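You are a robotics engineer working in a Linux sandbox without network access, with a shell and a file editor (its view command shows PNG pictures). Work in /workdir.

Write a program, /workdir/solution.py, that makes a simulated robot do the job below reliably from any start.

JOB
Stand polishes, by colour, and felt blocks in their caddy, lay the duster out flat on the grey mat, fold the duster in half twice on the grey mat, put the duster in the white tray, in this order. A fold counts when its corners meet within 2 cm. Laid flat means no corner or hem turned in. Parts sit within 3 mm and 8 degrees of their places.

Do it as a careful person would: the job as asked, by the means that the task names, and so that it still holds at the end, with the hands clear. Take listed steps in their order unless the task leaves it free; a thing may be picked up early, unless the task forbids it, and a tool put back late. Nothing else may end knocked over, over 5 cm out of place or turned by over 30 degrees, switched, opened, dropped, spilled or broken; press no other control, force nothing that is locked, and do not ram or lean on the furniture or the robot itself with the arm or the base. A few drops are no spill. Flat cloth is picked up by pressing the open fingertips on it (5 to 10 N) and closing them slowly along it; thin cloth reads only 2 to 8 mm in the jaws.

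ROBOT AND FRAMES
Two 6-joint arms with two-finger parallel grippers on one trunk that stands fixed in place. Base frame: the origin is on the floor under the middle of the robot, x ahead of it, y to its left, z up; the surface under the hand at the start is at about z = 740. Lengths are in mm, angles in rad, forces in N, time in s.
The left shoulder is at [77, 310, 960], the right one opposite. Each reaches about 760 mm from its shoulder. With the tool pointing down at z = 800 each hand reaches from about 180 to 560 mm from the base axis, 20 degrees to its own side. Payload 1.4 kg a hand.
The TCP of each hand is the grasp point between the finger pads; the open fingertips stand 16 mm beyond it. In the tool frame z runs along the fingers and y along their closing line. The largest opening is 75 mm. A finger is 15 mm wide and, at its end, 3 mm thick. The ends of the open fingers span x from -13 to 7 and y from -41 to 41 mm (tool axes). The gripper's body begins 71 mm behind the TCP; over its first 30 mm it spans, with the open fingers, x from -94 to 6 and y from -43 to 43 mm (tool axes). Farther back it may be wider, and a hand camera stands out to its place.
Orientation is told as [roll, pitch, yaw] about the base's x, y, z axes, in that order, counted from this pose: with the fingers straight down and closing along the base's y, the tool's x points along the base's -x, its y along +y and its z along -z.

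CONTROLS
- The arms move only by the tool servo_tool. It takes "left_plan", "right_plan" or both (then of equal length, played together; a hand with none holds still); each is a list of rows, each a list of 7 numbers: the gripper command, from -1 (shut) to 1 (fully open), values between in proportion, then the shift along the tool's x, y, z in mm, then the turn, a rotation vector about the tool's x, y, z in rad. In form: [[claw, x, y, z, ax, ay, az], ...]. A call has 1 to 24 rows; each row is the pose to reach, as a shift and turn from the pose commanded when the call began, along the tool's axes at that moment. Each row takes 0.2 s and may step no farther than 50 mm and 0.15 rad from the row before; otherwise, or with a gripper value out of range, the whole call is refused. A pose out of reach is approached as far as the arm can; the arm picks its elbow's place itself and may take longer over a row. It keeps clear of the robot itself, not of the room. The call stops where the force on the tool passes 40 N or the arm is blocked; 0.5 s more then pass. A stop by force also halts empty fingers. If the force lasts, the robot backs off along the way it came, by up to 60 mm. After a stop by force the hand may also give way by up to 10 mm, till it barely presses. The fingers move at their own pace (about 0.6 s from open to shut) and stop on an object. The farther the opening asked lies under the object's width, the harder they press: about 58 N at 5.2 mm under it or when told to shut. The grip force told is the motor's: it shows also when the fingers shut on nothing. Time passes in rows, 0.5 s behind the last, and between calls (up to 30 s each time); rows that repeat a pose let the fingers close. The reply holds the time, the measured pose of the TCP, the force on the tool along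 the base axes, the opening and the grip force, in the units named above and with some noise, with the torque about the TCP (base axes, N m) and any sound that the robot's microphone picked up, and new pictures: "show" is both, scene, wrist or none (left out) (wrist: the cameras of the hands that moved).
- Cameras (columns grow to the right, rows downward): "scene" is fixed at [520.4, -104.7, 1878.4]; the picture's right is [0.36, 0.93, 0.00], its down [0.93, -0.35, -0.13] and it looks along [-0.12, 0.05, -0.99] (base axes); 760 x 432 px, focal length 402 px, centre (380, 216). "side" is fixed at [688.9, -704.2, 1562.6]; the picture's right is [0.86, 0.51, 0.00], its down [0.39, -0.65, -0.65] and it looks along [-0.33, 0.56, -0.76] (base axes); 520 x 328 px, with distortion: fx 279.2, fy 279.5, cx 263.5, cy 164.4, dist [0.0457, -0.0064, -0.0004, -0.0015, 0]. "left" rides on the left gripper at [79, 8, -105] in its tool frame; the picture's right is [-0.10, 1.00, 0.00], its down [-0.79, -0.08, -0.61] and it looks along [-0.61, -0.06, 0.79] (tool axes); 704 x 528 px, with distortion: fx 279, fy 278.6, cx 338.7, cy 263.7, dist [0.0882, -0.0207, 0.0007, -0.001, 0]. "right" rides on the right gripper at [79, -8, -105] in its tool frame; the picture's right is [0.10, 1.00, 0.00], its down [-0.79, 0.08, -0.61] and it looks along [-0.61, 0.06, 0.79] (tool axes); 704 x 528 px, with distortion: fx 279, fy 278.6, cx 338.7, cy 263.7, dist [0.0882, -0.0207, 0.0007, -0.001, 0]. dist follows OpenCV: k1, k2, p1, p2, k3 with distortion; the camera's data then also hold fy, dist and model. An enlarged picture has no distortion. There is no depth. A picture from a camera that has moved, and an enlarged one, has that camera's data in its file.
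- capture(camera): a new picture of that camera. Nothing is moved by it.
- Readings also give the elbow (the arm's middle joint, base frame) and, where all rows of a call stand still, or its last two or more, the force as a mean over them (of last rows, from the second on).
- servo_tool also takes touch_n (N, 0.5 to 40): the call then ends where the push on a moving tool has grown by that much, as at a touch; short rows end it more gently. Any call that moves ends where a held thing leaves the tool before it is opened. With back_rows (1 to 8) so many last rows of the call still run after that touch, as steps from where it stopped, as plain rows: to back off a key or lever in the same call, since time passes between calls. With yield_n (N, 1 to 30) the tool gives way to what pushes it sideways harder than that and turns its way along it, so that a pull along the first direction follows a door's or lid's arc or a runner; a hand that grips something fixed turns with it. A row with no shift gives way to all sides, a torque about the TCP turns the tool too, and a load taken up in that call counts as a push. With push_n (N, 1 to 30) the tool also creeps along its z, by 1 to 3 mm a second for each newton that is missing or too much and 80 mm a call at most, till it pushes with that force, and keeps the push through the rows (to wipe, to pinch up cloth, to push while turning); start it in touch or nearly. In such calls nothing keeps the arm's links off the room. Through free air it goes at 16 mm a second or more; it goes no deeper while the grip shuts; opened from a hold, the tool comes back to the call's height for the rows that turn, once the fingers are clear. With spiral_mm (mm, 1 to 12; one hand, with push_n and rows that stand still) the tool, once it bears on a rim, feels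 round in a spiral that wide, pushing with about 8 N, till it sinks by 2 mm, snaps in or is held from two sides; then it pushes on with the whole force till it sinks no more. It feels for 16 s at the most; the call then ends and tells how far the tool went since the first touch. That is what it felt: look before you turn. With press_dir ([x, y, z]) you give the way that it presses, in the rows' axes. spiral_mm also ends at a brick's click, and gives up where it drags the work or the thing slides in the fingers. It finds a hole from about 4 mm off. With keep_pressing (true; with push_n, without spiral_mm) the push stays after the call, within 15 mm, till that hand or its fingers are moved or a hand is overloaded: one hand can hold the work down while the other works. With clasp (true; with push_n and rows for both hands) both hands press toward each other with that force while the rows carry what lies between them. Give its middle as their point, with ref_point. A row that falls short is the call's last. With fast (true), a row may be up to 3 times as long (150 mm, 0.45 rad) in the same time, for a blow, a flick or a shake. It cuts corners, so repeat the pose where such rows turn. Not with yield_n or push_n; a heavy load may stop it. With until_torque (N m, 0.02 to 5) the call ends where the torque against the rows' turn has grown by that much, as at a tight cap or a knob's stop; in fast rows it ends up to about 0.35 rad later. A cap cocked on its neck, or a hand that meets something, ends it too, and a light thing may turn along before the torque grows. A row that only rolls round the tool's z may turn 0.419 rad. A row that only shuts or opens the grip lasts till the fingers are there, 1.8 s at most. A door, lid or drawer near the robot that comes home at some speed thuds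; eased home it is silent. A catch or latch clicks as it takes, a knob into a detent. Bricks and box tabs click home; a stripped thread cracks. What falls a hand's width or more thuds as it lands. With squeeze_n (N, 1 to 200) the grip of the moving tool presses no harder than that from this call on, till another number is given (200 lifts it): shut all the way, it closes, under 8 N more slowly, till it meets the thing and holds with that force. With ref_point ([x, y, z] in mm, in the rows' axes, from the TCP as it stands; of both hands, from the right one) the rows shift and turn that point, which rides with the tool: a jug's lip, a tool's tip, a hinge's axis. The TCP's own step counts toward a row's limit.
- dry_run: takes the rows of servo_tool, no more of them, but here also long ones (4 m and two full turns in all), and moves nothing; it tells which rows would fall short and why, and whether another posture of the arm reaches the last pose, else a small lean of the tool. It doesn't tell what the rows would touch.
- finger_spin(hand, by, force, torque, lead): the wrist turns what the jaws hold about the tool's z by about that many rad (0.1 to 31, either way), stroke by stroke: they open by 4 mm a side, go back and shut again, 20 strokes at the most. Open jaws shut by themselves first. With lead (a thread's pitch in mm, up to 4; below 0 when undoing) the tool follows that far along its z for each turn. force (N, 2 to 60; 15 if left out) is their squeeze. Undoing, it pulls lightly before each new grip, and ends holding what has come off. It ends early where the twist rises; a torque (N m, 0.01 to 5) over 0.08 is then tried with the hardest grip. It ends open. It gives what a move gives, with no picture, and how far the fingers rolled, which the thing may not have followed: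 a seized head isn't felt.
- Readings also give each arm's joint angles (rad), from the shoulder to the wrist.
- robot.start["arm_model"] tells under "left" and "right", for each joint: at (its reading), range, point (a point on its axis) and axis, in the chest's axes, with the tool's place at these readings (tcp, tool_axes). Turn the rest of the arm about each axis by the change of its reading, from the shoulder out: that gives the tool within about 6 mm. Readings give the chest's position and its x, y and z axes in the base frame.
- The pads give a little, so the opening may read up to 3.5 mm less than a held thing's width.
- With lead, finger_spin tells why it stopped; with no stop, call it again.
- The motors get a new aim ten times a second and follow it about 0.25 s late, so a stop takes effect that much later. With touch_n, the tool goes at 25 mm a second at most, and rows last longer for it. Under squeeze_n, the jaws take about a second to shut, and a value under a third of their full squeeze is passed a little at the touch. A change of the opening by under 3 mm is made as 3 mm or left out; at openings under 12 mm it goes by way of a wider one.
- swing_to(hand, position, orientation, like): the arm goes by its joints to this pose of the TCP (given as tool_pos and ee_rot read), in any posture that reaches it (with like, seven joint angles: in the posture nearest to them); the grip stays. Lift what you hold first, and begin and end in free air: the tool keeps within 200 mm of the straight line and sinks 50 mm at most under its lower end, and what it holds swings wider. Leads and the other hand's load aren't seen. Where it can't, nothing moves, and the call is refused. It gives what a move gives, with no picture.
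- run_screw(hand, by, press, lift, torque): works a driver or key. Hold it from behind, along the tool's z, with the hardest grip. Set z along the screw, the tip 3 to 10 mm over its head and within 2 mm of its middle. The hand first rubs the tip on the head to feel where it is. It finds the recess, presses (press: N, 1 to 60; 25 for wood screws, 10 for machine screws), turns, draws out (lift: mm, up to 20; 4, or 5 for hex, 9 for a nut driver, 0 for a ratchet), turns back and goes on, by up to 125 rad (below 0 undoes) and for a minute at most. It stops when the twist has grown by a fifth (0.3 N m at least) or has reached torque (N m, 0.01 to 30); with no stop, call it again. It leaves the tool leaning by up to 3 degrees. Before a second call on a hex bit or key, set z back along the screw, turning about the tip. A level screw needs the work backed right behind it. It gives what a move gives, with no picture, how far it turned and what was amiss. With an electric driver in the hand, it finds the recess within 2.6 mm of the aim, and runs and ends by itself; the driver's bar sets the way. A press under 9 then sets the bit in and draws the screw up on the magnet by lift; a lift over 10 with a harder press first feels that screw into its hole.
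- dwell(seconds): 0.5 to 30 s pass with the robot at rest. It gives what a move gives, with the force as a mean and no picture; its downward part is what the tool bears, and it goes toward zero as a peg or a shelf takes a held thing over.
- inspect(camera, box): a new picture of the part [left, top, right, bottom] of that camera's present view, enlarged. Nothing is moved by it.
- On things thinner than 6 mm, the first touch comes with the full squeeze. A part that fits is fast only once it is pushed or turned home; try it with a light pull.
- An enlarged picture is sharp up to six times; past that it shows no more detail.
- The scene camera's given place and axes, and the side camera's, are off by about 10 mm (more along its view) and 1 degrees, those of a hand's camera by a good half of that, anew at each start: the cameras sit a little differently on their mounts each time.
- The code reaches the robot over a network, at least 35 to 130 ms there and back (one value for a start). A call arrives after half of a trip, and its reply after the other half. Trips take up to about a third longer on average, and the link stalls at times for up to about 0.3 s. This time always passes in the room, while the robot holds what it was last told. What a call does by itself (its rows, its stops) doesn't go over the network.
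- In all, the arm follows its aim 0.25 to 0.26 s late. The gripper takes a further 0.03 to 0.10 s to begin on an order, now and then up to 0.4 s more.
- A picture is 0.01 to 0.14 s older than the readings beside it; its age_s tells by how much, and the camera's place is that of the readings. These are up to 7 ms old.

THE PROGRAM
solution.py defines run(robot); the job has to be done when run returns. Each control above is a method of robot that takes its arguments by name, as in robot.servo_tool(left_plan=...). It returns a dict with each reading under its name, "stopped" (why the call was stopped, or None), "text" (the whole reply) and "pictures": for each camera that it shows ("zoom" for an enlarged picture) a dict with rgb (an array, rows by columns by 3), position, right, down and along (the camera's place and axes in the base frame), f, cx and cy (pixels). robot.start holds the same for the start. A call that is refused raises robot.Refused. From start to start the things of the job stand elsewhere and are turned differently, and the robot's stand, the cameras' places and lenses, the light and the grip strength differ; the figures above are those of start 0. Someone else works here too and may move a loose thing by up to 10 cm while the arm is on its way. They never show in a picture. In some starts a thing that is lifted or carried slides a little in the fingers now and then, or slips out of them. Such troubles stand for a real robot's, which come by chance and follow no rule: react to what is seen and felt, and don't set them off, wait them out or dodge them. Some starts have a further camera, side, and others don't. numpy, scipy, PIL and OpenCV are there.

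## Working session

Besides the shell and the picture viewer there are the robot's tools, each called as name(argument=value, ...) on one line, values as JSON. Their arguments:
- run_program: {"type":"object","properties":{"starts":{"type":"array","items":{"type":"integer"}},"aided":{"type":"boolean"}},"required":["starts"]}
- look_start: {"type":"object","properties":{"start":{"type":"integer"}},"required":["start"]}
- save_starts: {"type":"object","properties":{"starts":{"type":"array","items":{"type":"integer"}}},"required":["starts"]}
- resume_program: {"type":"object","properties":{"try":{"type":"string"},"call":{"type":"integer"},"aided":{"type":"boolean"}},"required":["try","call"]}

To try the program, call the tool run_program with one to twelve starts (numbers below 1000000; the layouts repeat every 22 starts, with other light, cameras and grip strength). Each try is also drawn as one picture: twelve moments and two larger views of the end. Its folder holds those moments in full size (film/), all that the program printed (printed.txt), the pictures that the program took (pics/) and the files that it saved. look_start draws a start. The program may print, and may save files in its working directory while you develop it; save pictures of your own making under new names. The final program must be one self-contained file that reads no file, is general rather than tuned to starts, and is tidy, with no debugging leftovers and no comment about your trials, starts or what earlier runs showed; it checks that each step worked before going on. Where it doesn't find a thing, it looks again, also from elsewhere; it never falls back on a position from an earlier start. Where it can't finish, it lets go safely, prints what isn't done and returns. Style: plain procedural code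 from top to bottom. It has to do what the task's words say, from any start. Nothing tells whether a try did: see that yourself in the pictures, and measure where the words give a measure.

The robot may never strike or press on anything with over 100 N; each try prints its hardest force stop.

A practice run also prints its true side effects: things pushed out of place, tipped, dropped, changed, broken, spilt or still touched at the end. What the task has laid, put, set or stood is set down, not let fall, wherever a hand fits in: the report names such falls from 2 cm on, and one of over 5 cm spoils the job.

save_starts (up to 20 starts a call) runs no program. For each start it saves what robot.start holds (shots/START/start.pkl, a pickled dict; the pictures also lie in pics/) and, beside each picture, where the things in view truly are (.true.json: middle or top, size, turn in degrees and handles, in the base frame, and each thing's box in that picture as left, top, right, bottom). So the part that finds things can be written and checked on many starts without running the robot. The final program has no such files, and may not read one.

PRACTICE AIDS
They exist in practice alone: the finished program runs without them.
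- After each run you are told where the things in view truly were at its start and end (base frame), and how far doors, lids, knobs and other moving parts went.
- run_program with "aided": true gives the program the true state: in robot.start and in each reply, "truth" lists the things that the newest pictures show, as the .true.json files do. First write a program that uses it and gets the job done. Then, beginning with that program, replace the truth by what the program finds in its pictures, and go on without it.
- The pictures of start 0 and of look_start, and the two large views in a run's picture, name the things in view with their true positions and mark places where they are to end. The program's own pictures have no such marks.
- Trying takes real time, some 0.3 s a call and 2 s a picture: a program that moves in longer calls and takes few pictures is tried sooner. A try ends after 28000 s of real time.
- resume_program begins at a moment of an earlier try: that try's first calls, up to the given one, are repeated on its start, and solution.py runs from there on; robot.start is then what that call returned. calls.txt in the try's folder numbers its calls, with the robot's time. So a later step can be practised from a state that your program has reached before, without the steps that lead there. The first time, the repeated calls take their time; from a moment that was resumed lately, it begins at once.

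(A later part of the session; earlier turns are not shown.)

```bash
cd /workdir/dev; wc -l src/*.py; cat src/80_folding.py
```

```text
    41 src/00_head.py
    81 src/10_geometry.py
   129 src/20_arm.py
   118 src/30_motion.py
    67 src/33_clearance.py
    22 src/35_touch.py
   146 src/40_camera.py
   153 src/50_calibration.py
   178 src/58_parts_models.py
   170 src/60_parts_survey.py
   164 src/62_parts_planning.py
   197 src/64_parts_handling.py
   126 src/70_duster_vision.py
   125 src/75_duster_handling.py
   137 src/77_laying_out.py
   220 src/80_folding.py
   146 src/85_tray.py
    40 src/90_run.py
  2260 total


# ---------------------------------------------------------------- folding

FOLD_OPENING = 46.0


def spans(view, tool):
    """How far the duster reaches to the left and to the right of fingers that stand on its edge."""
    frame = flat_pose(apply(tool, tip_point(1)), 0, yaw_of(tool))
    plan = from_above(view, yellowness(log_colours(view)), apply(frame, plan_grid((4, -185), (24, 186), CLOTH_Z, 1.0)))[0]
    bare = plan < np.percentile(plan, [4, 65]) @ [0.7, 0.3]
    return np.array([75 + np.median(bare[:, 185 + 75 * way::way].argmax(1)) for way in (1, -1)])


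def took_evenly(cloth, hand, tool, slack):
    """Whether a hand holds a ridge that it drew in from both sides; a low hand camera cannot tell."""
    if not has_cloth(hand):
        return False
    if apply(tool @ ARMS[hand]["mount"], [0, 0, 0])[2] < MAT_Z + 65:
        return True
    taken = spans(cloth["view"], tool) - spans(hand_view(hand), where(hand))
    log_taken(cloth, {hand: taken})
    return 5 - 1.5 * slack < taken.min() and taken.max() < 26 + slack


def lay_over(cloth, paths, opening, forces, slack):
    """Pinch the middles of two edges and carry them along their paths; undo the pinch if it is poor."""
    tools = {hand: path[0] for hand, path in paths.items()}
    if not come_over(cloth, tools, opening):
        return False
    take_ridge(tools, opening, forces)
    if not all([took_evenly(cloth, hand, tool, slack) for hand, tool in tools.items()]):
        spread_ridge(tools, 68)
        withdraw(*tools)
        return False
    move({hand: path[1:] for hand, path in paths.items()}, 16)
    log_down()
    return True


def fold_once(cloth, attempt):
    """Pinch both ends of the middle line, let the halves hang together and lay them down.

    The half whose hem bulges goes beneath, so that it shows along the open side and
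    can be pinched there for the second fold. Gives the side that is open (1 near,
    -1 far), or None if a hand got no good hold.
    """
    sides = cloth["sides"]
    way = 1 if bulges(sides[1]).mean() > bulges(sides[3]).mean() else -1
    across = unit(cloth["corners"][2:].mean(0) - cloth["corners"][:2].mean(0))
    trailing = way * left_of(across)
    shift = STATE["mat"][:2, 3] + [TUNE["e1"] if way > 0 else -125, 0] - cloth["middle"]
    descent = [(230, 163), (215, 143), (175, 128), (115, 98), (60, 53), (25, 23), (0, 10)]
    for stretch in (1.0, 0.9, 0.8):
        paths = {}
        for hand, side in (("right", sides[0]), ("left", sides[2])):
            inward = -SIDE[hand] * across
            start = middle_of(side)[0] + (9 + 3 * (attempt % 3)) * inward + TUNE["o1"] * (hand == "right") * left_of(across)
            down = [at(start + shift + trailing * stretch * left, MAT_Z + high) for left, high in descent]
            up = [at(start, 800), at(start, 860), (at(start, 905) + down[0]) / 2]
            paths[hand] = [nearest_workable(hand, at(start, CLOTH_Z), heading(inward), 0.35, FOLD_OPENING),
                           *(nearest_workable(hand, spot, heading(inward), 0.35, 30, trailing, lean)
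                             for spot, lean in zip(up + down, [0.1] * 3 + [TUNE["l1"]] * 7))]
        if whole(paths):
            forces = dict.fromkeys(HANDS, PINCH_FORCE + 2 * (attempt % 2))
            if not lay_over(cloth, paths, TUNE["op1"], forces, attempt):
                return None
            let_go(*HANDS)
            return way
    raise Unfinished("the duster lies out of reach")


def turn_strip(cloth, way):
    """Slide the once-folded duster round by a quarter turn, its open side to the right."""
    middle = STATE["mat"][:2, 3]
    along = unit(cloth["corners"][2:].mean(0) - cloth["corners"][:2].mean(0))
    turn = (way + 1) * np.pi / 2 - heading(along)
    shift = np.array([middle[0] - 15, np.clip(-10, middle[1] - 95, middle[1] + 95)]) - cloth["middle"]
    choices = []
    for hand in HANDS:
        lever = SIDE[hand] * (120 * along - way * 50 * left_of(along))
        spots = [cloth["middle"] + shift * [min(1, 2.5 * part), part ** 3] + rot(UP * turn * part)[:2, :2] @ lever
                 for part in np.linspace(0, 1, 9)]
        paths = [(swing, sliding_path(hand, spots, swing)) for swing in (0, 0.4, -0.4, 0.8, -0.8, 1.2)]
        choices.append([(swing, path) for swing, path in paths if whole({hand: path})])

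    def merit(pair):
        apart = min(gap_between_arms({hand: path[k] for hand, (_, path) in zip(HANDS, pair)}, 0) for k in (6, 8))
        return min(apart, 70) - 12 * sum(abs(swing) for swing, _ in pair)

    if not all(choices):
        raise Unfinished("the folded duster lies out of reach")
    stroke({hand: path for hand, (_, path) in zip(HANDS, max(itertools.product(*choices), key=merit))})


def smooth_strip(cloth):
    """Stroke both ends of the once-folded duster outward."""
    ahead = unit(cloth["sides"][0][-1] - cloth["sides"][0][0])
    paths = {}
    for hand, side in (("right", cloth["sides"][1]), ("left", cloth["sides"][3])):
        start = middle_of(side)[0] + SIDE[hand] * (55 * ahead + 25 * left_of(ahead))
        tries = (sliding_path(hand, np.linspace(start, start - SIDE[hand] * 28 * ahead, 3), swing) for swing in (0.4, 0.8, 0, 1.2))
        paths[hand] = next((path for path in tries if whole({hand: path})), None)
    if whole(paths):
        stroke(paths)


def draw_hand(hand, shift):
    """Shift a hand by a level distance, against whatever drags on it."""
    aim = shifted(read_pose(hand), at(shift, 0))
    follow({hand: [shifted(ARMS[hand]["command"], at(shift, 0))]}, 6)
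    settle({hand: aim}, 1.5, 2)


def set_back_upper_half(cloth):
    """Pin the lower half by its hem and stroke the upper one back a little, as the second fold draws it out."""
    edge, inward = middle_of(cloth["sides"][0])
    tools = {"right": nearest_workable("right", at(edge + TUNE["pd"] * inward, CLOTH_Z), heading(inward), 0.45),
             "left": nearest_workable("left", at(edge + TUNE["sd"] * inward, CLOTH_Z), heading(-inward), 0.7)}
    if whole({hand: [tool] for hand, tool in tools.items()}) and come_over(cloth, tools, 0):
        press_down(tools, {"right": 8, "left": TUNE["sf"]})
        log_back(0)
        draw_hand("left", TUNE["sb"] * inward - TUNE["sa"] * left_of(inward))
        log_back(1)
        move({"left": [shifted(where("left"), UP * 15)], "right": [shifted(tools["right"], UP * 15)]}, 6)
        withdraw(*HANDS)


def corner_step(outline, ahead):
    """The layer's corner that stands out on the open side, and how far the foremost corner lies ahead and left of it."""
    axes = np.c_[ahead, left_of(ahead)]
    straggler = outline[(outline @ axes @ [0.25, -1]).argmax()]
    steps = (outline[np.linalg.norm(outline - straggler, axis=1) < 65] - straggler) @ axes
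    return straggler, steps[(steps @ [1, -0.45]).argmax()]


def even_corners(ahead):
    """An outer layer bellies at the crease and falls short. Pin its corner and draw the held crease back."""
    for attempt in range(3):
        straggler, step = corner_step(see_duster()["outline"], ahead)
        log_step(step, straggler)
        spot = at(straggler - 9 * ahead + 4 * left_of(ahead), CLOTH_Z)
        pins = (nearest_workable("left", spot, heading(ahead) - turn, 0.6) for turn in (1.57, 1.3, 1.0, 0.7))
        pin = next((pin for pin in pins if pin is not None), None)
        if np.linalg.norm(step) < 12 or step.min() < 4 or pin is None or attempt == 2:
            return
        if attempt == 0:
            set_jaws({"left": 30}, 4)
            aside = shifted(where("left"), UP * 45)
            move({"left": [aside]}, 15)
            set_jaws({"left": 0})
        aside = shifted(aside, at(ahead * 70 * (attempt == 0), 0))
        move({"left": [aside, shifted(pin, UP * 45)]}, 25)
        press_down({"left": pin}, {"left": 6})
        draw_hand("right", -ahead * min(8 + step.mean(), 36))
        log_pull(0)
        move({"left": [shifted(pin, UP * 45), aside]}, 20)


def fold_again(cloth, attempt):
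    """Pinch the strip at the middle of its open side and of its crease, let it hang and lay it toward the robot.

    The way down is shallow, so that the hanging ends trail and are drawn out straight.
    """
    sides, middle = cloth["sides"], STATE["mat"][:2, 3]
    ahead = unit(sides[0][-1] - sides[0][0])
    shift = np.array([max(middle[0] - 130, 335) - cloth["middle"][0], max(0, middle[1] - 65 - cloth["middle"][1])])
    descent = [(300, 168), (300, 150), (150, 120), (80, 95), (35, 60), (10, 30), (0, 11)]
    for stretch in (1.0, 0.9, 0.8):
        paths = {}
        for hand, side, depth, along, tilt, last_lean in (("left", sides[2], TUNE["ci"], TUNE["ol"], 0.7, TUNE["ll"]),
                                                          ("right", sides[0], TUNE["oi"], TUNE["or"], 0.3, TUNE["lr"])):
            inward = -SIDE[hand] * left_of(ahead)
            start = middle_of(side)[0] + (depth + 2 * attempt) * inward + along * ahead
            down = [at(start + shift + ahead * stretch * left, MAT_Z + high) for left, high in descent]
            up = [at(start, 795), at(start + 20 * ahead, 850)]
            paths[hand] = [nearest_workable(hand, at(start, CLOTH_Z + (hand == "left")), heading(inward), tilt, FOLD_OPENING),
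                           *(nearest_workable(hand, spot, heading(inward), tilt, 0, ahead, lean)
                             for spot, lean in zip(up + down, [0, 0.1, 0.2] + [last_lean] * 6))]
        if whole(paths):
            if not lay_over(cloth, paths, FOLD_OPENING, {"left": TUNE["fl"], "right": TUNE["fr"]}, 4 + 3 * attempt):
                return False
            even_corners(ahead)
            let_go(*HANDS)
            return True
    raise Unfinished("the folded duster lies out of reach")


def is_folded(cloth, length, breadth):
    """Whether the outline is a well filled rectangle of about this size."""
    size = np.sort(cv2.minAreaRect(cloth["outline"].astype(np.float32))[1])[::-1]
    return np.abs(size - [length, breadth]).max() < 28 and cloth["area"] > 0.8 * size.prod()


def make_first_fold():
    """Lay the duster out and fold it in half; a poor pinch is undone, and the duster smoothed again."""
    for attempt in range(8):
        cloth = lay_out()
        way = fold_once(cloth, attempt)
        if way:
            cloth = see_duster()
            if not is_folded(cloth, DUSTER_SIZE, DUSTER_SIZE / 2):
                raise Unfinished("the first fold is askew")
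            return turn_strip(cloth, way)
    raise Unfinished("the hands get no even hold of the duster")


def make_second_fold():
    set_back_upper_half(see_duster())
    for attempt in range(4):
        if fold_again(see_duster(), attempt):
            if not is_folded(see_duster(), DUSTER_SIZE / 2, DUSTER_SIZE / 2):
                raise Unfinished("the second fold is askew")
            return
        smooth_strip(see_duster())
    raise Unfinished("the hands get no even hold of the folded duster")


TUNE = {"e1": 50, "l1": 0.7, "gap": 128, "ci": 6, "oi": 11, "ol": -1, "or": 0, "ll": 0.3, "lr": 0.6, "op1": 42, "o1": 1.5, "fl": 9, "fr": 7, "d": 38, "gf": 6, "H": 88, "pd": 5, "sd": 120, "sf": 5, "sb": 14, "sa": 0, "adv": 10, "cl": -0.5, "rub": 0.8}
```

```bash
cd /workdir/dev; cat src/85_tray.py; cat src/90_run.py; cat full.py; cat stub.py
```

```text
# ---------------------------------------------------------------- into the tray

TRAY_HALF = 105.0
TRAY_RIM_Z = 765.0
STACK_Z = 747.0
SLIDE_OPENING = 26.0
TURN_OPENING = 60.0
SLIDE_FORCE = 8.0


def find_tray(view):
    """The middle and turn of the white tray in a scene view; or None."""
    middle, step = STATE["mat"][:2, 3], 2.0
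    points = plan_grid(middle + [-200, -640], middle + [360, -60], TRAY_RIM_Z - 4, step)
    plan, seen = from_above(view, log_colours(view), points)
    pale = plan.min(-1)
    for lift in (0.55, 0.4, 0.7):
        mask = (seen & (pale > np.median(pale[seen]) + lift)).astype(np.uint8)
        for contour in cv2.findContours(mask, cv2.RETR_EXTERNAL, cv2.CHAIN_APPROX_NONE)[0]:
            place, size, turn = cv2.minAreaRect(points[contour[:, 0, 1], contour[:, 0, 0], :2].astype(np.float32))
            if np.abs(np.array(size) - 2 * TRAY_HALF).max() < 14:
                return {"middle": np.array(place), "yaw": wrapped(np.radians(turn), np.pi / 2)}
    return None


def see_tray():
    middle = STATE["mat"][:2, 3]
    for _ in range(3):
        tray = find_tray(scene_view(middle + [-200, -640], middle + [360, -60], TRAY_RIM_Z))
        if tray:
            return tray
    raise Unfinished("the tray is not to be seen")


def in_tray(points, tray, margin=0):
    return np.abs((points - tray["middle"]) @ rot(UP * tray["yaw"])[:2, :2]).max() < TRAY_HALF - margin


def last_crease(cloth, inward):
    """The side of the folded duster whose inward normal is nearest to a direction."""
    return max(cloth["sides"], key=lambda side: middle_of(side)[1] @ inward)


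def turning_path(hand, middle, shift, turn, swing, opening):
    """Poses for open fingertips that shift and turn the folded duster under them."""
    lever = 15 * unit(ARMS[hand]["points"][0, :2] - middle - shift)
    yaw = bearing_to(hand, middle + shift) + swing
    return [nearest_workable(hand, at(middle + shift * part + rot(UP * turn * (part - 1))[:2, :2] @ lever, STACK_Z),
                             yaw + turn * (part - 1), 0.35, opening) for part in np.linspace(0, 1, 7)]


def bring_to_rim(tray, inward):
    """Slide the folded duster to the tray's left rim, its last crease leading.

    `inward` points from that crease into the duster. Each turn is kept so small
    that the crease is known again afterwards, however little the duster followed.
    """
    way = direction(tray["yaw"] + np.pi / 2)
    for _ in range(9):
        cloth = see_duster()
        inward = middle_of(last_crease(cloth, inward))[1]
        turn = wrapped(heading(way) - heading(inward), 2 * np.pi)
        shift = tray["middle"] + way * (TRAY_HALF + TUNE["gap"]) - cloth["middle"]
        log_slide(turn, shift)
        if abs(turn) < 0.14 and abs(shift @ left_of(way)) < 14 and -35 < shift @ way < 27:
            return cloth
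        on_the_spot = abs(turn) > 0.5
        turn = np.clip(turn, -1.05, 1.05)
        wishes = [(0, turn), (-0.1, turn), (0, turn / 2)] if on_the_spot else [(1, turn), (0.6, turn), (0.5, 0)]
        opening = TURN_OPENING if on_the_spot else SLIDE_OPENING
        for (share, angle), hand, swing in itertools.product(wishes, HANDS[::-1], (0, 0.3, -0.3, 0.6)):
            path = turning_path(hand, cloth["middle"], share * shift, angle, swing + angle / 2 * on_the_spot, opening)
            if whole({hand: path}):
                stroke({hand: path}, opening, SLIDE_FORCE)
                inward = direction(heading(inward) + 0.6 * angle)
                break
    raise Unfinished("the folded duster could not be slid to the tray")


def clamp_pose(spot, inward, opening, lean):
    """The right hand's pose that closes along a direction, with the tip of its farther finger at a spot."""
    tool = leaned(tool_pose([0, 0, 0], heading(inward) - np.pi / 2, 0.68), np.zeros(3), inward, lean)
    return shifted(tool, spot - apply(tool, [7, opening / 2, TIP_REACH]))


def clamp_crease(cloth, way):
    """Hold the folded duster down with one finger while the other sweeps its last crease up against it."""
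    edge, inward = middle_of(last_crease(cloth, way))
    openings = np.r_[np.arange(TUNE["d"] + 14, 0, -4.0), 0, 0]
    depths = TUNE["d"] + TUNE["adv"] * (1 - openings / openings[0])
    tools = [clamp_pose(at(edge + depth * inward, MAT_Z + 4), inward, opening, min(0.4, np.arcsin(4 / opening)))
             for depth, opening in zip(depths, np.maximum(openings, 6))]
    if not workable("right", [tools[0], tools[-1]], openings[0]):
        raise Unfinished("the folded duster lies out of reach")
    if not come_over(cloth, {"right": tools[0]}, openings[0]):
        return None
    press_down({"right": tools[0]}, {"right": TUNE["gf"]})
    play({"right": [pressing("right", tool, TUNE["gf"], TUNE["rub"] * inward) for tool in tools]}, {"right": openings})
    move({"right": [shifted(tools[-1], UP * 15)]}, 9)
    log_clamp()
    if has_cloth("right"):
        return tools[-1]
    let_go("right")
    return None


def carrying_pose(spot, way, lean):
    """The clamping pose at a spot whose lean is the nearest to the wish that the arm can reach."""
    tools = [clamp_pose(spot, way, 6, lean + change) for change in sorted(np.arange(-0.5, 0.81, 0.1), key=abs)]
    return next((tool for tool in tools if in_reach("right", tool)), tools[0])


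def lift_into_tray(cloth, tray):
    """Carry the folded duster by its last crease over the rim, its open end trailing, and lay it in the tray.

    The fingers lean the way that they go, so that the layers stay bent as they were gripped and do not shift.
    """
    way = direction(tray["yaw"] + np.pi / 2)
    grasp = clamp_crease(cloth, way)
    if grasp is None:
        return
    start, top, lean = (apply(grasp, [0, 0, TIP_REACH])[:2] - tray["middle"]) @ way, TUNE["H"], TUNE["cl"]
    marks = [(start, 45, 0), (min(start, 160), top, lean), (70, top, lean), (20, top - 15, lean),
             (-25, 50, lean), (-46, 28, lean / 2), (-42, 10, 0)]
    spots = [at(tray["middle"] + way * far, MAT_Z + high) for far, high, _ in marks]
    move({"right": [carrying_pose(spot, way, mark[2]) for spot, mark in zip(spots, marks)]}, 9)
    log_clamp()
    openings = np.linspace(0, 38, 8)[1:]
    play({"right": [reading_for("right", clamp_pose(spots[-1], way, opening, 0)) for opening in openings]}, {"right": openings})
    withdraw("right")


def put_in_tray():
    inward = direction(0)
    for _ in range(4):
        tray = see_tray()
        lift_into_tray(bring_to_rim(tray, inward), tray)
        inward = direction(tray["yaw"] + np.pi / 2)
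        cloth = see_duster()
        if in_tray(cloth["middle"], tray):
            if not (in_tray(cloth["outline"], see_tray()) and is_folded(cloth, DUSTER_SIZE / 2, DUSTER_SIZE / 2)):
                raise Unfinished("the duster does not lie neatly in the tray")
            return
    raise Unfinished("the hand gets no hold of the folded duster")


# ---------------------------------------------------------------- the job

def calibrate():
    for hand in HANDS:
        set_up_arm(hand)
    park(*HANDS)
    calibrate_scene_camera()
    for hand in HANDS:
        calibrate_arm(hand)


def let_go_safely():
    """Lower whatever a hand still holds till it touches, open the fingers and fold the arms back."""
    for hand in HANDS:
        if 1 < width(hand) < 70 and ARMS[hand]["opening"] < width(hand):
            tool = where(hand)
            move({hand: [shifted(tool, UP * (MAT_Z + TIP_REACH + 8 - tool[2, 3]))]}, 8, touch_n=10)
            set_jaws({hand: min(width(hand) + 20, FULL_OPENING)}, 4)
            withdraw(hand)
    park(*HANDS)


def run(robot):
    STATE.clear()
    STATE.update(robot=robot, reply=robot.start)
    steps = [("find the mat", calibrate),
             ("stand the polishes and felt blocks in the caddy", stock_caddy),
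             ("lay the duster out and fold it in half", make_first_fold),
             ("fold it in half again", make_second_fold),
             ("put it in the tray", put_in_tray)]
    for done, (_, step) in enumerate(steps):
        try:
            step()
        except (Unfinished, robot.Refused) as trouble:
            print(f"Stopped: {trouble}. Not done: {'; '.join(name for name, _ in steps[done:])}.")
            let_go_safely()
            return
    print("Done: the caddy is stocked and the duster lies in the tray, folded twice.")
from e16 import *
def nop(*a,**k): pass
core.log=nop;core.log_fit=nop;core.log_aim=nop;core.log_stroke=nop
def wrap(name,before=None,after=None):
    f=getattr(core,name)
    def g(*a,**k):
        if before: before(*a,**k)
        r=f(*a,**k)
        if after: after(r,*a,**k)
        return r
    setattr(core,name,g)
def trayA(): w=direction(true_tray()[1]+np.pi/2);return np.array([w,left_of(w)]).T
def b_again(d,n):
    keep('turned',d);c0=corners()[IX][:,:2];ax=unit(d['sides'][0][-1]-d['sides'][0][0]);A=REC['A']=np.c_[ax,left_of(ax)];log('TB0',I(np.array([c0[1]-c0[0],c0[3]-c0[2]])@A))
def a_again(r,d,n):
    if r: d=see_duster();log('F2',rel3(REC['A'],corners()));keep('fold2',d)
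def a_lay(d): log('LAY',''.join(s[0] for s in REC['nlay']),'%.3f'%REC['layA']);keep('laid',d)
def a_rim(d,*a): log('RIM',rel3(trayA(),corners()));keep('staged',d);REC['t0']=true_tray()[0]
def a_tray(r,*a):
    d=see_duster();t=true_tray()[0];A=trayA();o=(d['outline']-t)@A;log('TR',rel3(A,corners()),'box',I([o.min(0),o.max(0)]),'tray',I(t-REC['t0']));keep('tray',d)
def log_slide(turn,shift): REC['sl']=REC.get('sl','')+' %.1f'%turn
def log_clamp():
    if 'sl' in REC: log('SL',REC.pop('sl'),'CL',rel3(trayA()),width('right'))
    else: log('IN',rel3(trayA()))
core.log_slide=log_slide;core.log_clamp=log_clamp
wrap('fold_again',b_again,a_again);wrap('lay_out',None,a_lay);wrap('bring_to_rim',None,a_rim);wrap('lift_into_tray',None,a_tray)
wrap('calibrate',None,lambda r:save('cal'));wrap('stock_caddy',None,lambda r:(save('stocked'),log('PARTS %.0f'%STATE['robot'].t)))
wrap('move_part',lambda plan,c,f:REC.__setitem__('pm',REC.get('pm',0)+1))
def go(robot,limit=1300):
    LIMIT[0]=limit;core.run(Spy(robot));log('moves',REC.get('pm'))
def tbs(A): c0=tb()[IX][:,:2];return I(np.array([c0[1]-c0[0],c0[3]-c0[2]])@A)
def b_back(d): ax=unit(d['sides'][0][-1]-d['sides'][0][0]);REC['A']=np.c_[ax,left_of(ax)];keep('strip',d);log('TB-',tbs(REC['A']))
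def log_back(n):
    t=apply(where('left'),[7,0,16])[:2]
    if n: log('TB+',tbs(REC['A']),'moved',I((t-REC['t'])@REC['A']))
    REC['t']=t
core.log_back=log_back;wrap('set_back_upper_half',b_back)
def margin(d,name):
    v=d['view'];e,i=middle_of(d['sides'][0]);F=flat_pose(e,0,heading(i))
    g=from_above(v,v['rgb'],apply(F,plan_grid((-12,-165),(165,165),743,.8)))[0][...,0].astype(float)
    SN[0]+=1;cv2.imwrite('s%02d_%s.png'%(SN[0],name),np.clip((g-np.median(g[30:150]))*4+150,0,255).astype(np.uint8).T)
def variant(vs):
    import os
    for k,v in enumerate(vs):
        try: os.mkdir('/workdir/dev/lock/%d'%k)
        except FileExistsError: continue
        core.TUNE.update(v);log('VAR',v);return v
    raise RuntimeError('no variant left')
def wpic(h,name):
    im=hand_view(h)['rgb'][60:400,170:510,::-1];SN[0]+=1;cv2.imwrite('s%02d_w%s%s.png'%(SN[0],h[0],name),im)
def diag(r,cloth,paths,opening,forces,slack):
    bad=REC.pop('empty',None)
    if r or not bad or REC.get('diag') or cloth['area']<7e4: return
    REC['diag']=1;h=bad;T=paths[h][0];spot=apply(T,[7,0,16])
    for name,op,lean,f in (('same',42,0,5.5),('op48',48,0,5.5),('r+',42,.06,5.5),('r-',42,-.06,5.5),('f11',42,0,11)):
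        t=leaned(T,spot,unit(T[:2,1]),lean)
        if name=='same': hover({h:t},op)
        set_jaws({h:op});press_down({h:t},{h:f});W=where(h);wpic(h,name);z=apply(W,[7,0,16])[2]
        take_ridge({h:t},op,{h:f});log('DIAG',h,name,'z %.1f roll %.3f'%(z,W[2,1]),'w',width(h));wpic(h,name+'up');spread_ridge({h:t},60)
    withdraw(h)
def a_took(r,cloth,hand,tool,slack):
    if not has_cloth(hand): REC['empty']=hand;log('EMPTY',hand)
wrap('took_evenly',None,a_took);wrap('lay_over',None,diag)
import sys; sys.path.insert(0,'/workdir/dev')
from full import *
@guarded
def run(robot): go(robot)
```

```bash
cd /workdir/dev; cat src/70_duster_vision.py src/75_duster_handling.py src/77_laying_out.py
```

```text
# ---------------------------------------------------------------- seeing the duster

CLOTH_Z = 743.0
DUSTER_SIZE = 300.0
SQUARE = np.array([[-1, -1], [1, -1], [1, 1], [-1, 1]]) * DUSTER_SIZE / 2


def yellowness(logs):
    """High on the duster; low on bench, mat, tray and robot."""
    return np.minimum(logs[..., 1] - logs[..., 2], 4 * (logs[..., 0] - logs[..., 1]) + 1.2)


def cloth_outline(view, low, high, step=1.0, z=CLOTH_Z):
    """The outline of the largest yellow patch in a rectangle, or None."""
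    points = plan_grid(low, high, z, step)
    plan, seen = from_above(view, yellowness(log_colours(view)), points)
    clear = plan[seen & (plan > 0.7)]
    if len(clear) * step ** 2 < 4000:
        return None
    mask = (seen & (plan > max(0.55, 0.5 * np.median(clear)))).astype(np.uint8)
    mask = cv2.morphologyEx(mask, cv2.MORPH_OPEN, np.ones((3, 3), np.uint8))
    contour = max(cv2.findContours(mask, cv2.RETR_EXTERNAL, cv2.CHAIN_APPROX_NONE)[0], key=cv2.contourArea)[:, 0]
    outline = points[contour[:, 1], contour[:, 0], :2]
    return outline if area_of(outline) > 0 else outline[::-1]


def area_of(outline):
    x, y = np.asarray(outline).T
    return (x @ np.roll(y, -1) - y @ np.roll(x, -1)) / 2


def corner_indices(outline):
    """Where along an outline the corners of the largest quadrilateral inside it lie."""
    hull = np.sort(cv2.convexHull(outline.astype(np.float32), returnPoints=False).ravel())
    points = outline[hull]
    best = (0, None)
    for i, j in itertools.combinations(range(len(hull)), 2):
        chord, offsets = points[j] - points[i], points - points[i]
        heights = chord[0] * offsets[:, 1] - chord[1] * offsets[:, 0]
        if np.ptp(heights) > best[0]:
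            best = (np.ptp(heights), [i, j, heights.argmin(), heights.argmax()])
    return np.sort(hull[best[1]])


def describe_cloth(outline):
    """Corners and sides of an outline, counter-clockwise from the near right corner."""
    marks = corner_indices(outline)
    marks = np.roll(marks, -outline[marks].sum(1).argmin())
    sides = [np.roll(outline, -a, axis=0)[:(b - a) % len(outline) + 1] for a, b in zip(marks, np.roll(marks, -1))]
    return {"outline": outline, "corners": outline[marks], "sides": sides, "area": area_of(outline),
            "middle": outline[marks].mean(0)}


def see_duster():
    """Find the duster on the bench with the scene camera and describe it from close up."""
    middle = STATE["mat"][:2, 3]
    for _ in range(2):
        outline = cloth_outline(scene_view(), middle + [-270, -760], middle + [380, 400], 3.0)
        if outline is not None:
            low, high = outline.min(0) - 20, outline.max(0) + 20
            view = scene_view(low, high)
            outline = cloth_outline(view, low, high)
        if outline is not None:
            return dict(describe_cloth(outline), view=view)
        park(*HANDS)
    raise Unfinished("the duster is not to be seen")


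def has_moved(cloth):
    """Whether the duster now shows where it did not lie before."""
    points = plan_grid(cloth["outline"].min(0) - 120, cloth["outline"].max(0) + 120, CLOTH_Z, 4.0)
    view = scene_view()
    plan, seen = from_above(view, yellowness(log_colours(view)), points)
    polygon = cloth["outline"][::3].astype(np.float32)
    return sum(-120 < cv2.pointPolygonTest(polygon, point.tolist(), True) < -7 for point in points[seen & (plan > 0.8)][:, :2]) > 60


def point_of(side, mark):
    """The point of a side that lies level with a mark, along the side."""
    return side[np.argsort(np.abs((side - mark) @ unit(side[-1] - side[0])))[:7]].mean(0)


def middle_of(side):
    """The middle of a side and the inward normal there."""
    return point_of(side, (side[0] + side[-1]) / 2), left_of(unit(side[-1] - side[0]))


def left_of(v):
    return np.array([-v[1], v[0]])


def bulges(side):
    """How far the points of a side stand out from the straight line between its corners."""
    return (side[0] - side) @ left_of(unit(side[-1] - side[0]))


def turn_of(corners):
    """The turn of the square that best fits four corners."""
    return np.angle((corners - corners.mean(0)) @ [1, 1j] @ (SQUARE @ [1, -1j]))


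def bluntness(cloth):
    """How far each corner falls short of the point where its two edges would meet."""
    shortfalls = []
    for k in range(4):
        lines = []
        for side in (cloth["sides"][k], cloth["sides"][k - 1][::-1]):
            reach = np.linalg.norm(side - side[0], axis=1)
            piece = side[(reach > 35) & (reach < 90)]
            if len(piece) < 5:
                return [DUSTER_SIZE] * 4
            lines.append((piece.mean(0), np.linalg.svd(piece - piece.mean(0), full_matrices=False)[2][0]))
        (a, along_a), (b, along_b) = lines
        meeting = a + along_a * np.linalg.lstsq(np.c_[along_a, -along_b], b - a, rcond=None)[0][0]
        shortfalls.append(np.linalg.norm(cloth["outline"] - meeting, axis=1).min())
    return shortfalls


def lies_flat(cloth, slack=1):
    """Whether the outline is that of the whole duster, with no corner or hem turned in."""
    corners = cloth["corners"]
    lengths = np.linalg.norm(corners - np.roll(corners, 1, axis=0), axis=1)
    diagonals = np.linalg.norm(corners[:2] - corners[2:], axis=1)
    return (lengths.min() > DUSTER_SIZE - 7 * slack and diagonals.min() > DUSTER_SIZE * 2 ** 0.5 - 10 * slack
            and cloth["area"] > (0.985 - 0.02 * slack) * DUSTER_SIZE ** 2 and max(bluntness(cloth)) < 8
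            and max(np.abs(bulges(side)).max() for side in cloth["sides"]) < 12 + 2 * slack)


# ---------------------------------------------------------------- handling cloth

TILTS = np.arange(0.4, 0.73, 0.04)
PINCH_FORCE = 5.5
STROKE_FORCE = 4.0
CLOTH_FRICTION = 0.65


def leaned(tool, about, toward, angle):
    """The tool swung about a place, so that its fingers point more toward a level direction."""
    pivot = pose(place=about)
    return nudged(pivot, np.r_[0, 0, 0, np.cross(-UP, at(toward, 0)) * angle]) @ inverse(pivot) @ tool


def nearest_workable(hand, spot, yaw, tilt, opening=0, toward=(1, 0), lean=None):
    """The workable pose with the fingertips at a spot whose tilt and lean are nearest to the wish; or None."""
    leans = [0.0] if lean is None else np.arange(-0.6, 1.45, 0.1)
    changes = np.arange(-0.2, 0.41, 0.05 if lean is None else 0.1)
    for angle, change in sorted(itertools.product(leans, changes), key=lambda o: abs(o[0] - (lean or 0)) + 2 * abs(o[1])):
        tool = leaned(tip_pose(spot, yaw, tilt + change), spot, toward, angle)
        if workable(hand, [tool], opening):
            return tool
    return None


def whole(paths):
    """Whether every hand has a pose for every step."""
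    return all(path is not None and all(tool is not None for tool in path) for path in paths.values())


def hover(tools, opening):
    """Bring hands over their places from their own sides, the fingers set."""
    set_jaws({hand: opening for hand in tools})
    apart = 25 * (len(tools) - 1)
    for height, aside in ((900, 2 * apart), (815, 0.6 * apart)):
        travel({hand: raised(hand, shifted(tool, [0, SIDE[hand] * aside, 0]), height) for hand, tool in tools.items()})


def press_down(tools, forces):
    """Set fingertips down on cloth from just above, and press."""
    move({hand: [shifted(tool, UP * 12)] for hand, tool in tools.items()}, 20)
    settle({hand: reading_for(hand, shifted(tool, UP * 12)) for hand, tool in tools.items()}, 1.5, 2)
    follow({hand: [reading_for(hand, tool), pressing(hand, tool, forces[hand])] for hand, tool in tools.items()}, 8)


def has_cloth(hand):
    return width(hand) > 1.0


def take_ridge(tools, opening, forces):
    """Press, shut the fingers slowly while the push eases, and lift the ridge between them a little."""
    press_down(tools, forces)
    shares = np.r_[np.linspace(0, 1, int(opening / 4.5) + 1)[1:], 1, 1]
    play({hand: [pressing(hand, tool, forces[hand] * (1 - 0.35 * share)) for share in shares] for hand, tool in tools.items()},
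         {hand: opening * (1 - shares) for hand in tools})
    move({hand: [shifted(tool, UP * 15)] for hand, tool in tools.items()}, 10)


def spread_ridge(tools, opening):
    """Undo a pinch: press lightly, open the fingers along the cloth and lift them off."""
    follow({hand: [pressing(hand, tool, PINCH_FORCE)] for hand, tool in tools.items()}, 8)
    set_jaws({hand: opening for hand in tools}, int(opening / 7))
    move({hand: [shifted(tool, UP * 22)] for hand, tool in tools.items()}, 12)


def come_over(cloth, tools, opening):
    """Bring the hands over the duster; withdraw them again if it has moved meanwhile."""
    hover(tools, opening)
    if has_moved(cloth):
        withdraw(*tools)
        return False
    return True


def pinch(cloth, tools, opening):
    """Pinch the duster up with each hand, trying again where one gets none; else all withdraw."""
    if not come_over(cloth, tools, opening):
        return False
    empty = tools
    for deeper, force in ((0, PINCH_FORCE), (5, PINCH_FORCE + 3), (9, PINCH_FORCE)):
        empty = {hand: shifted(tools[hand], at(direction(yaw_of(tools[hand])) * deeper, 0)) for hand in empty}
        take_ridge(empty, opening, dict.fromkeys(empty, force))
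        log_pinch(empty)
        empty = [hand for hand in tools if not has_cloth(hand)]
        if not empty:
            return True
        spread_ridge({hand: tools[hand] for hand in empty}, opening)
    spread_ridge(tools, opening)
    withdraw(*tools)
    return False


def let_go(*hands, opening=30):
    """Open the fingers where they are, draw them up out of the cloth and take the arms away."""
    set_jaws({hand: opening for hand in hands}, int(opening / 7))
    withdraw(*hands)


def withdraw(*hands):
    tools = {hand: where(hand) for hand in hands}
    apart = 50 * (len(hands) - 1)
    move({hand: [shifted(tool, UP * 35), raised(hand, shifted(tool, [0, SIDE[hand] * apart, 0]), tool[2, 3] + 100)]
          for hand, tool in tools.items()}, 15)
    park(*hands)


def sliding_path(hand, spots, swing, opening=0):
    """Poses that draw the fingertips through some spots, pointing away from the shoulder but for a swing."""
    return [nearest_workable(hand, at(spot, CLOTH_Z), bearing_to(hand, spot) - SIDE[hand] * swing, 0.5, opening)
            for spot in spots]


def stroke(paths, opening=0, force=STROKE_FORCE):
    """Slide cloth along under the pressed fingertips."""
    firsts = {hand: path[0] for hand, path in paths.items()}
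    hover(firsts, opening)
    press_down(firsts, dict.fromkeys(paths, force))
    tips = {hand: np.array([apply(tool, [0, 0, TIP_REACH])[:2] for tool in path]) for hand, path in paths.items()}
    follow({hand: [pressing(hand, tool, force, CLOTH_FRICTION * step / max(np.linalg.norm(step), 4))
                   for tool, step in zip(path, np.gradient(tips[hand], axis=0))] for hand, path in paths.items()}, 10)
    log_stroke(paths)
    move({hand: [path[-1]] for hand, path in paths.items()}, 8)
    withdraw(*paths)


# ---------------------------------------------------------------- laying the duster out

SWINGS = (0, 0.3, -0.3, 0.6, -0.6, 0.9, 1.2)
DRAG_OPENING = 40.0


def on_mat(points, margin):
    return np.abs(apply(inverse(STATE["mat"]), np.c_[points, np.zeros(len(points))])[:, :2]).max() < MAT_HALF - margin


def spot_near(outline, corner, yaw, margin):
    """The place nearest to a corner where both open fingertips stand on the cloth and on the bench."""
    soles = [along * direction(yaw) + aside * DRAG_OPENING / 2 * direction(yaw + np.pi / 2)
             for along in (0, 10) for aside in (-1, 1)]
    polygon = np.maximum(outline[::3], [STATE["mat"][0, 3] - MAT_HALF - 18, -np.inf]).astype(np.float32)
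    offsets = plan_grid((-120, -120), (120, 120), 0, 3)[..., :2].reshape(-1, 2)
    spots = (corner + offset for offset in offsets[np.argsort(np.linalg.norm(offsets, axis=1))])
    return next((spot for spot in spots
                 if all(cv2.pointPolygonTest(polygon, (spot + sole).tolist(), True) > margin for sole in soles)), corner)


def dragging_path(hand, start, end, yaws):
    """Workable poses along a straight line, all with one tilt; or None."""
    for tilt in TILTS:
        path = [tip_pose(at(start + (end - start) * part, CLOTH_Z), yaws[0] + (yaws[1] - yaws[0]) * part, tilt)
                for part in np.linspace(0, 1, 5)]
        if workable(hand, path[::-1], DRAG_OPENING):
            return path
    return None


def drag(cloth, paths, height=20, beyond=0):
    """Pinch the duster, draw it along and set it down; coming back from beyond the end lays the leading hem outward."""
    if pinch(cloth, {hand: path[0] for hand, path in paths.items()}, DRAG_OPENING):
        lifted = {}
        for hand, path in paths.items():
            last = shifted(path[-1], beyond * unit(path[-1][:3, 3] - path[0][:3, 3] + 0.01 * UP))
            lifted[hand] = [shifted(path[0], UP * 20), *(shifted(tool, UP * height) for tool in [*path[1:], last]),
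                            shifted(last, UP * 20), shifted(path[-1], UP * 4)]
        move(lifted, 18)
        let_go(*paths, opening=DRAG_OPENING)


def lift_corners_onto_mat(cloth, margin):
    """Carry the two corners that face the mat over its edge, which would turn them under."""
    edge = STATE["mat"][1, 3] - MAT_HALF
    yaws = {hand: [-SIDE[hand] * turn for turn in (1.3, 0.8, 0.4)] for hand in HANDS}
    for beyond in (150, 110, 75, 50):
        paths = {}
        for hand, corner in zip(HANDS, cloth["corners"][[3, 2]]):
            starts = ((spot_near(cloth["outline"], corner, yaw, margin), yaw) for yaw in yaws[hand])
            tries = (dragging_path(hand, start, np.maximum(start, [0, edge + beyond]), (yaw, yaw)) for start, yaw in starts)
            paths[hand] = next((path for path in tries if path), None)
        if whole(paths):
            return drag(cloth, paths, 34, 14)
    drag_by_edge(cloth)


def drag_by_edge(cloth):
    """Pinch the middle of the edge that leads the way to the mat's middle and draw the duster there."""
    middle = STATE["mat"][:2, 3]
    way = 1 if middle[1] > cloth["middle"][1] else -1
    edge, inward = middle_of(cloth["sides"][1 + way])
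    start = edge + 22 * inward
    end = np.array([np.clip(start[0], middle[0] - 50, middle[0]), middle[1] + way * (DUSTER_SIZE / 2 - 22)])
    for share, swing, hand in itertools.product((1, 0.75, 0.5, 0.3), (0, 0.25, 0.5), HANDS):
        yaws = [-SIDE[hand] * (np.pi / 2 - swing) + wrapped(turn, np.pi) for turn in (heading(inward) + np.pi / 2, 0)]
        path = dragging_path(hand, start, start + (end - start) * share, yaws)
        if path:
            return drag(cloth, {hand: path})
    raise Unfinished("the duster lies out of reach")


def pull_corners(cloth):
    """Stroke a left and a right corner out to where they belong when the duster lies flat on the mat."""
    corners, middle = cloth["corners"], STATE["mat"][:2, 3] + [np.clip(440 - STATE["mat"][0, 3], -10, 10), 0]
    turn = np.clip(turn_of(corners), -0.04, 0.04)
    goals = middle + np.clip(corners.mean(0) - middle, -8, 8) + 1.02 * SQUARE @ rot(UP * turn)[:2, :2].T
    outward = ((goals - corners) * SQUARE).sum(1) / np.linalg.norm(SQUARE[0])
    need = outward + 0.5 * np.linalg.norm(goals - corners, axis=1)
    paths = {}
    for hand, choices in (("right", (0, 1)), ("left", (3, 2))):
        for k, swing in itertools.product(sorted(choices, key=lambda k: -need[k]), SWINGS):
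            inset = 24 * unit(unit(corners[k - 1] - corners[k]) + unit(corners[k - 3] - corners[k]))
            spots = np.linspace(corners[k] + inset, goals[k] - 24 * unit(SQUARE[k]), 3)
            if need[k] > -3 and hand not in paths and whole({hand: (path := sliding_path(hand, spots, swing))}):
                paths[hand] = path
    if paths:
        stroke(paths)


def free_corner(cloth):
    """Lift the duster near its worst corner till that hangs open, and lay it down trailing."""
    corners = cloth["corners"]
    k = np.argmin([np.linalg.norm(corners - corner, axis=1).sum() - blunt for corner, blunt in zip(corners, bluntness(cloth))])
    proper = corners[k - 1] + corners[k - 3] - corners[k - 2]
    inward = unit(corners[k - 2] - proper)
    depth = np.clip(2 * np.linalg.norm(cloth["outline"] - proper, axis=1).min() + 35, 80, 150)
    marks = [(0.6, 0.6), (0.7, 1.15), (1.1, 0.8), (1.5, 0.35), (1.7, 0.15)]
    for hand in sorted(HANDS, key=lambda hand: -SIDE[hand] * proper[1]):
        for swing in SWINGS:
            spot = proper + inward * depth
            yaw = bearing_to(hand, spot) - SIDE[hand] * swing
            path = [nearest_workable(hand, at(spot, CLOTH_Z), yaw, 0.5, DRAG_OPENING)]
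            path += [nearest_workable(hand, at(proper + inward * depth * far, MAT_Z + depth * high), yaw, 0.5, 0, inward, 0)
                     for far, high in marks]
            if whole({hand: path}):
                if pinch(cloth, {hand: path[0]}, DRAG_OPENING):
                    move({hand: path[1:]}, 14)
                    let_go(hand)
                return


def lay_out():
    """Bring the duster to lie flat and square on the mat; gives its description."""
    steps = []
    while len(steps) < 20:
        cloth = see_duster()
        log_cloth(cloth, steps)
        middle, stuck = STATE["mat"][:2, 3], steps[-3:] == ["pull"] * 3
        if lies_flat(cloth, 2 if stuck else 1) and on_mat(cloth["outline"], 4) and abs(turn_of(cloth["corners"])) < 0.12:
            return cloth
        if cloth["corners"][2:, 1].min() < middle[1] - MAT_HALF + 12 and steps.count("lift") < 3:
            lift_corners_onto_mat(cloth, 9 + 5 * steps.count("lift"))
            steps.append("lift")
        elif abs(cloth["middle"][1] - middle[1]) > 90 and steps.count("drag") < 3:
            drag_by_edge(cloth)
            steps.append("drag")
        elif steps[-4:] == ["pull"] * 4 and (max(bluntness(cloth)) > 10 or cloth["area"] < 0.88 * DUSTER_SIZE ** 2):
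            free_corner(cloth)
            steps.append("free")
        else:
            pull_corners(cloth)
            steps.append("pull")
    raise Unfinished("the duster will not lie flat")
```

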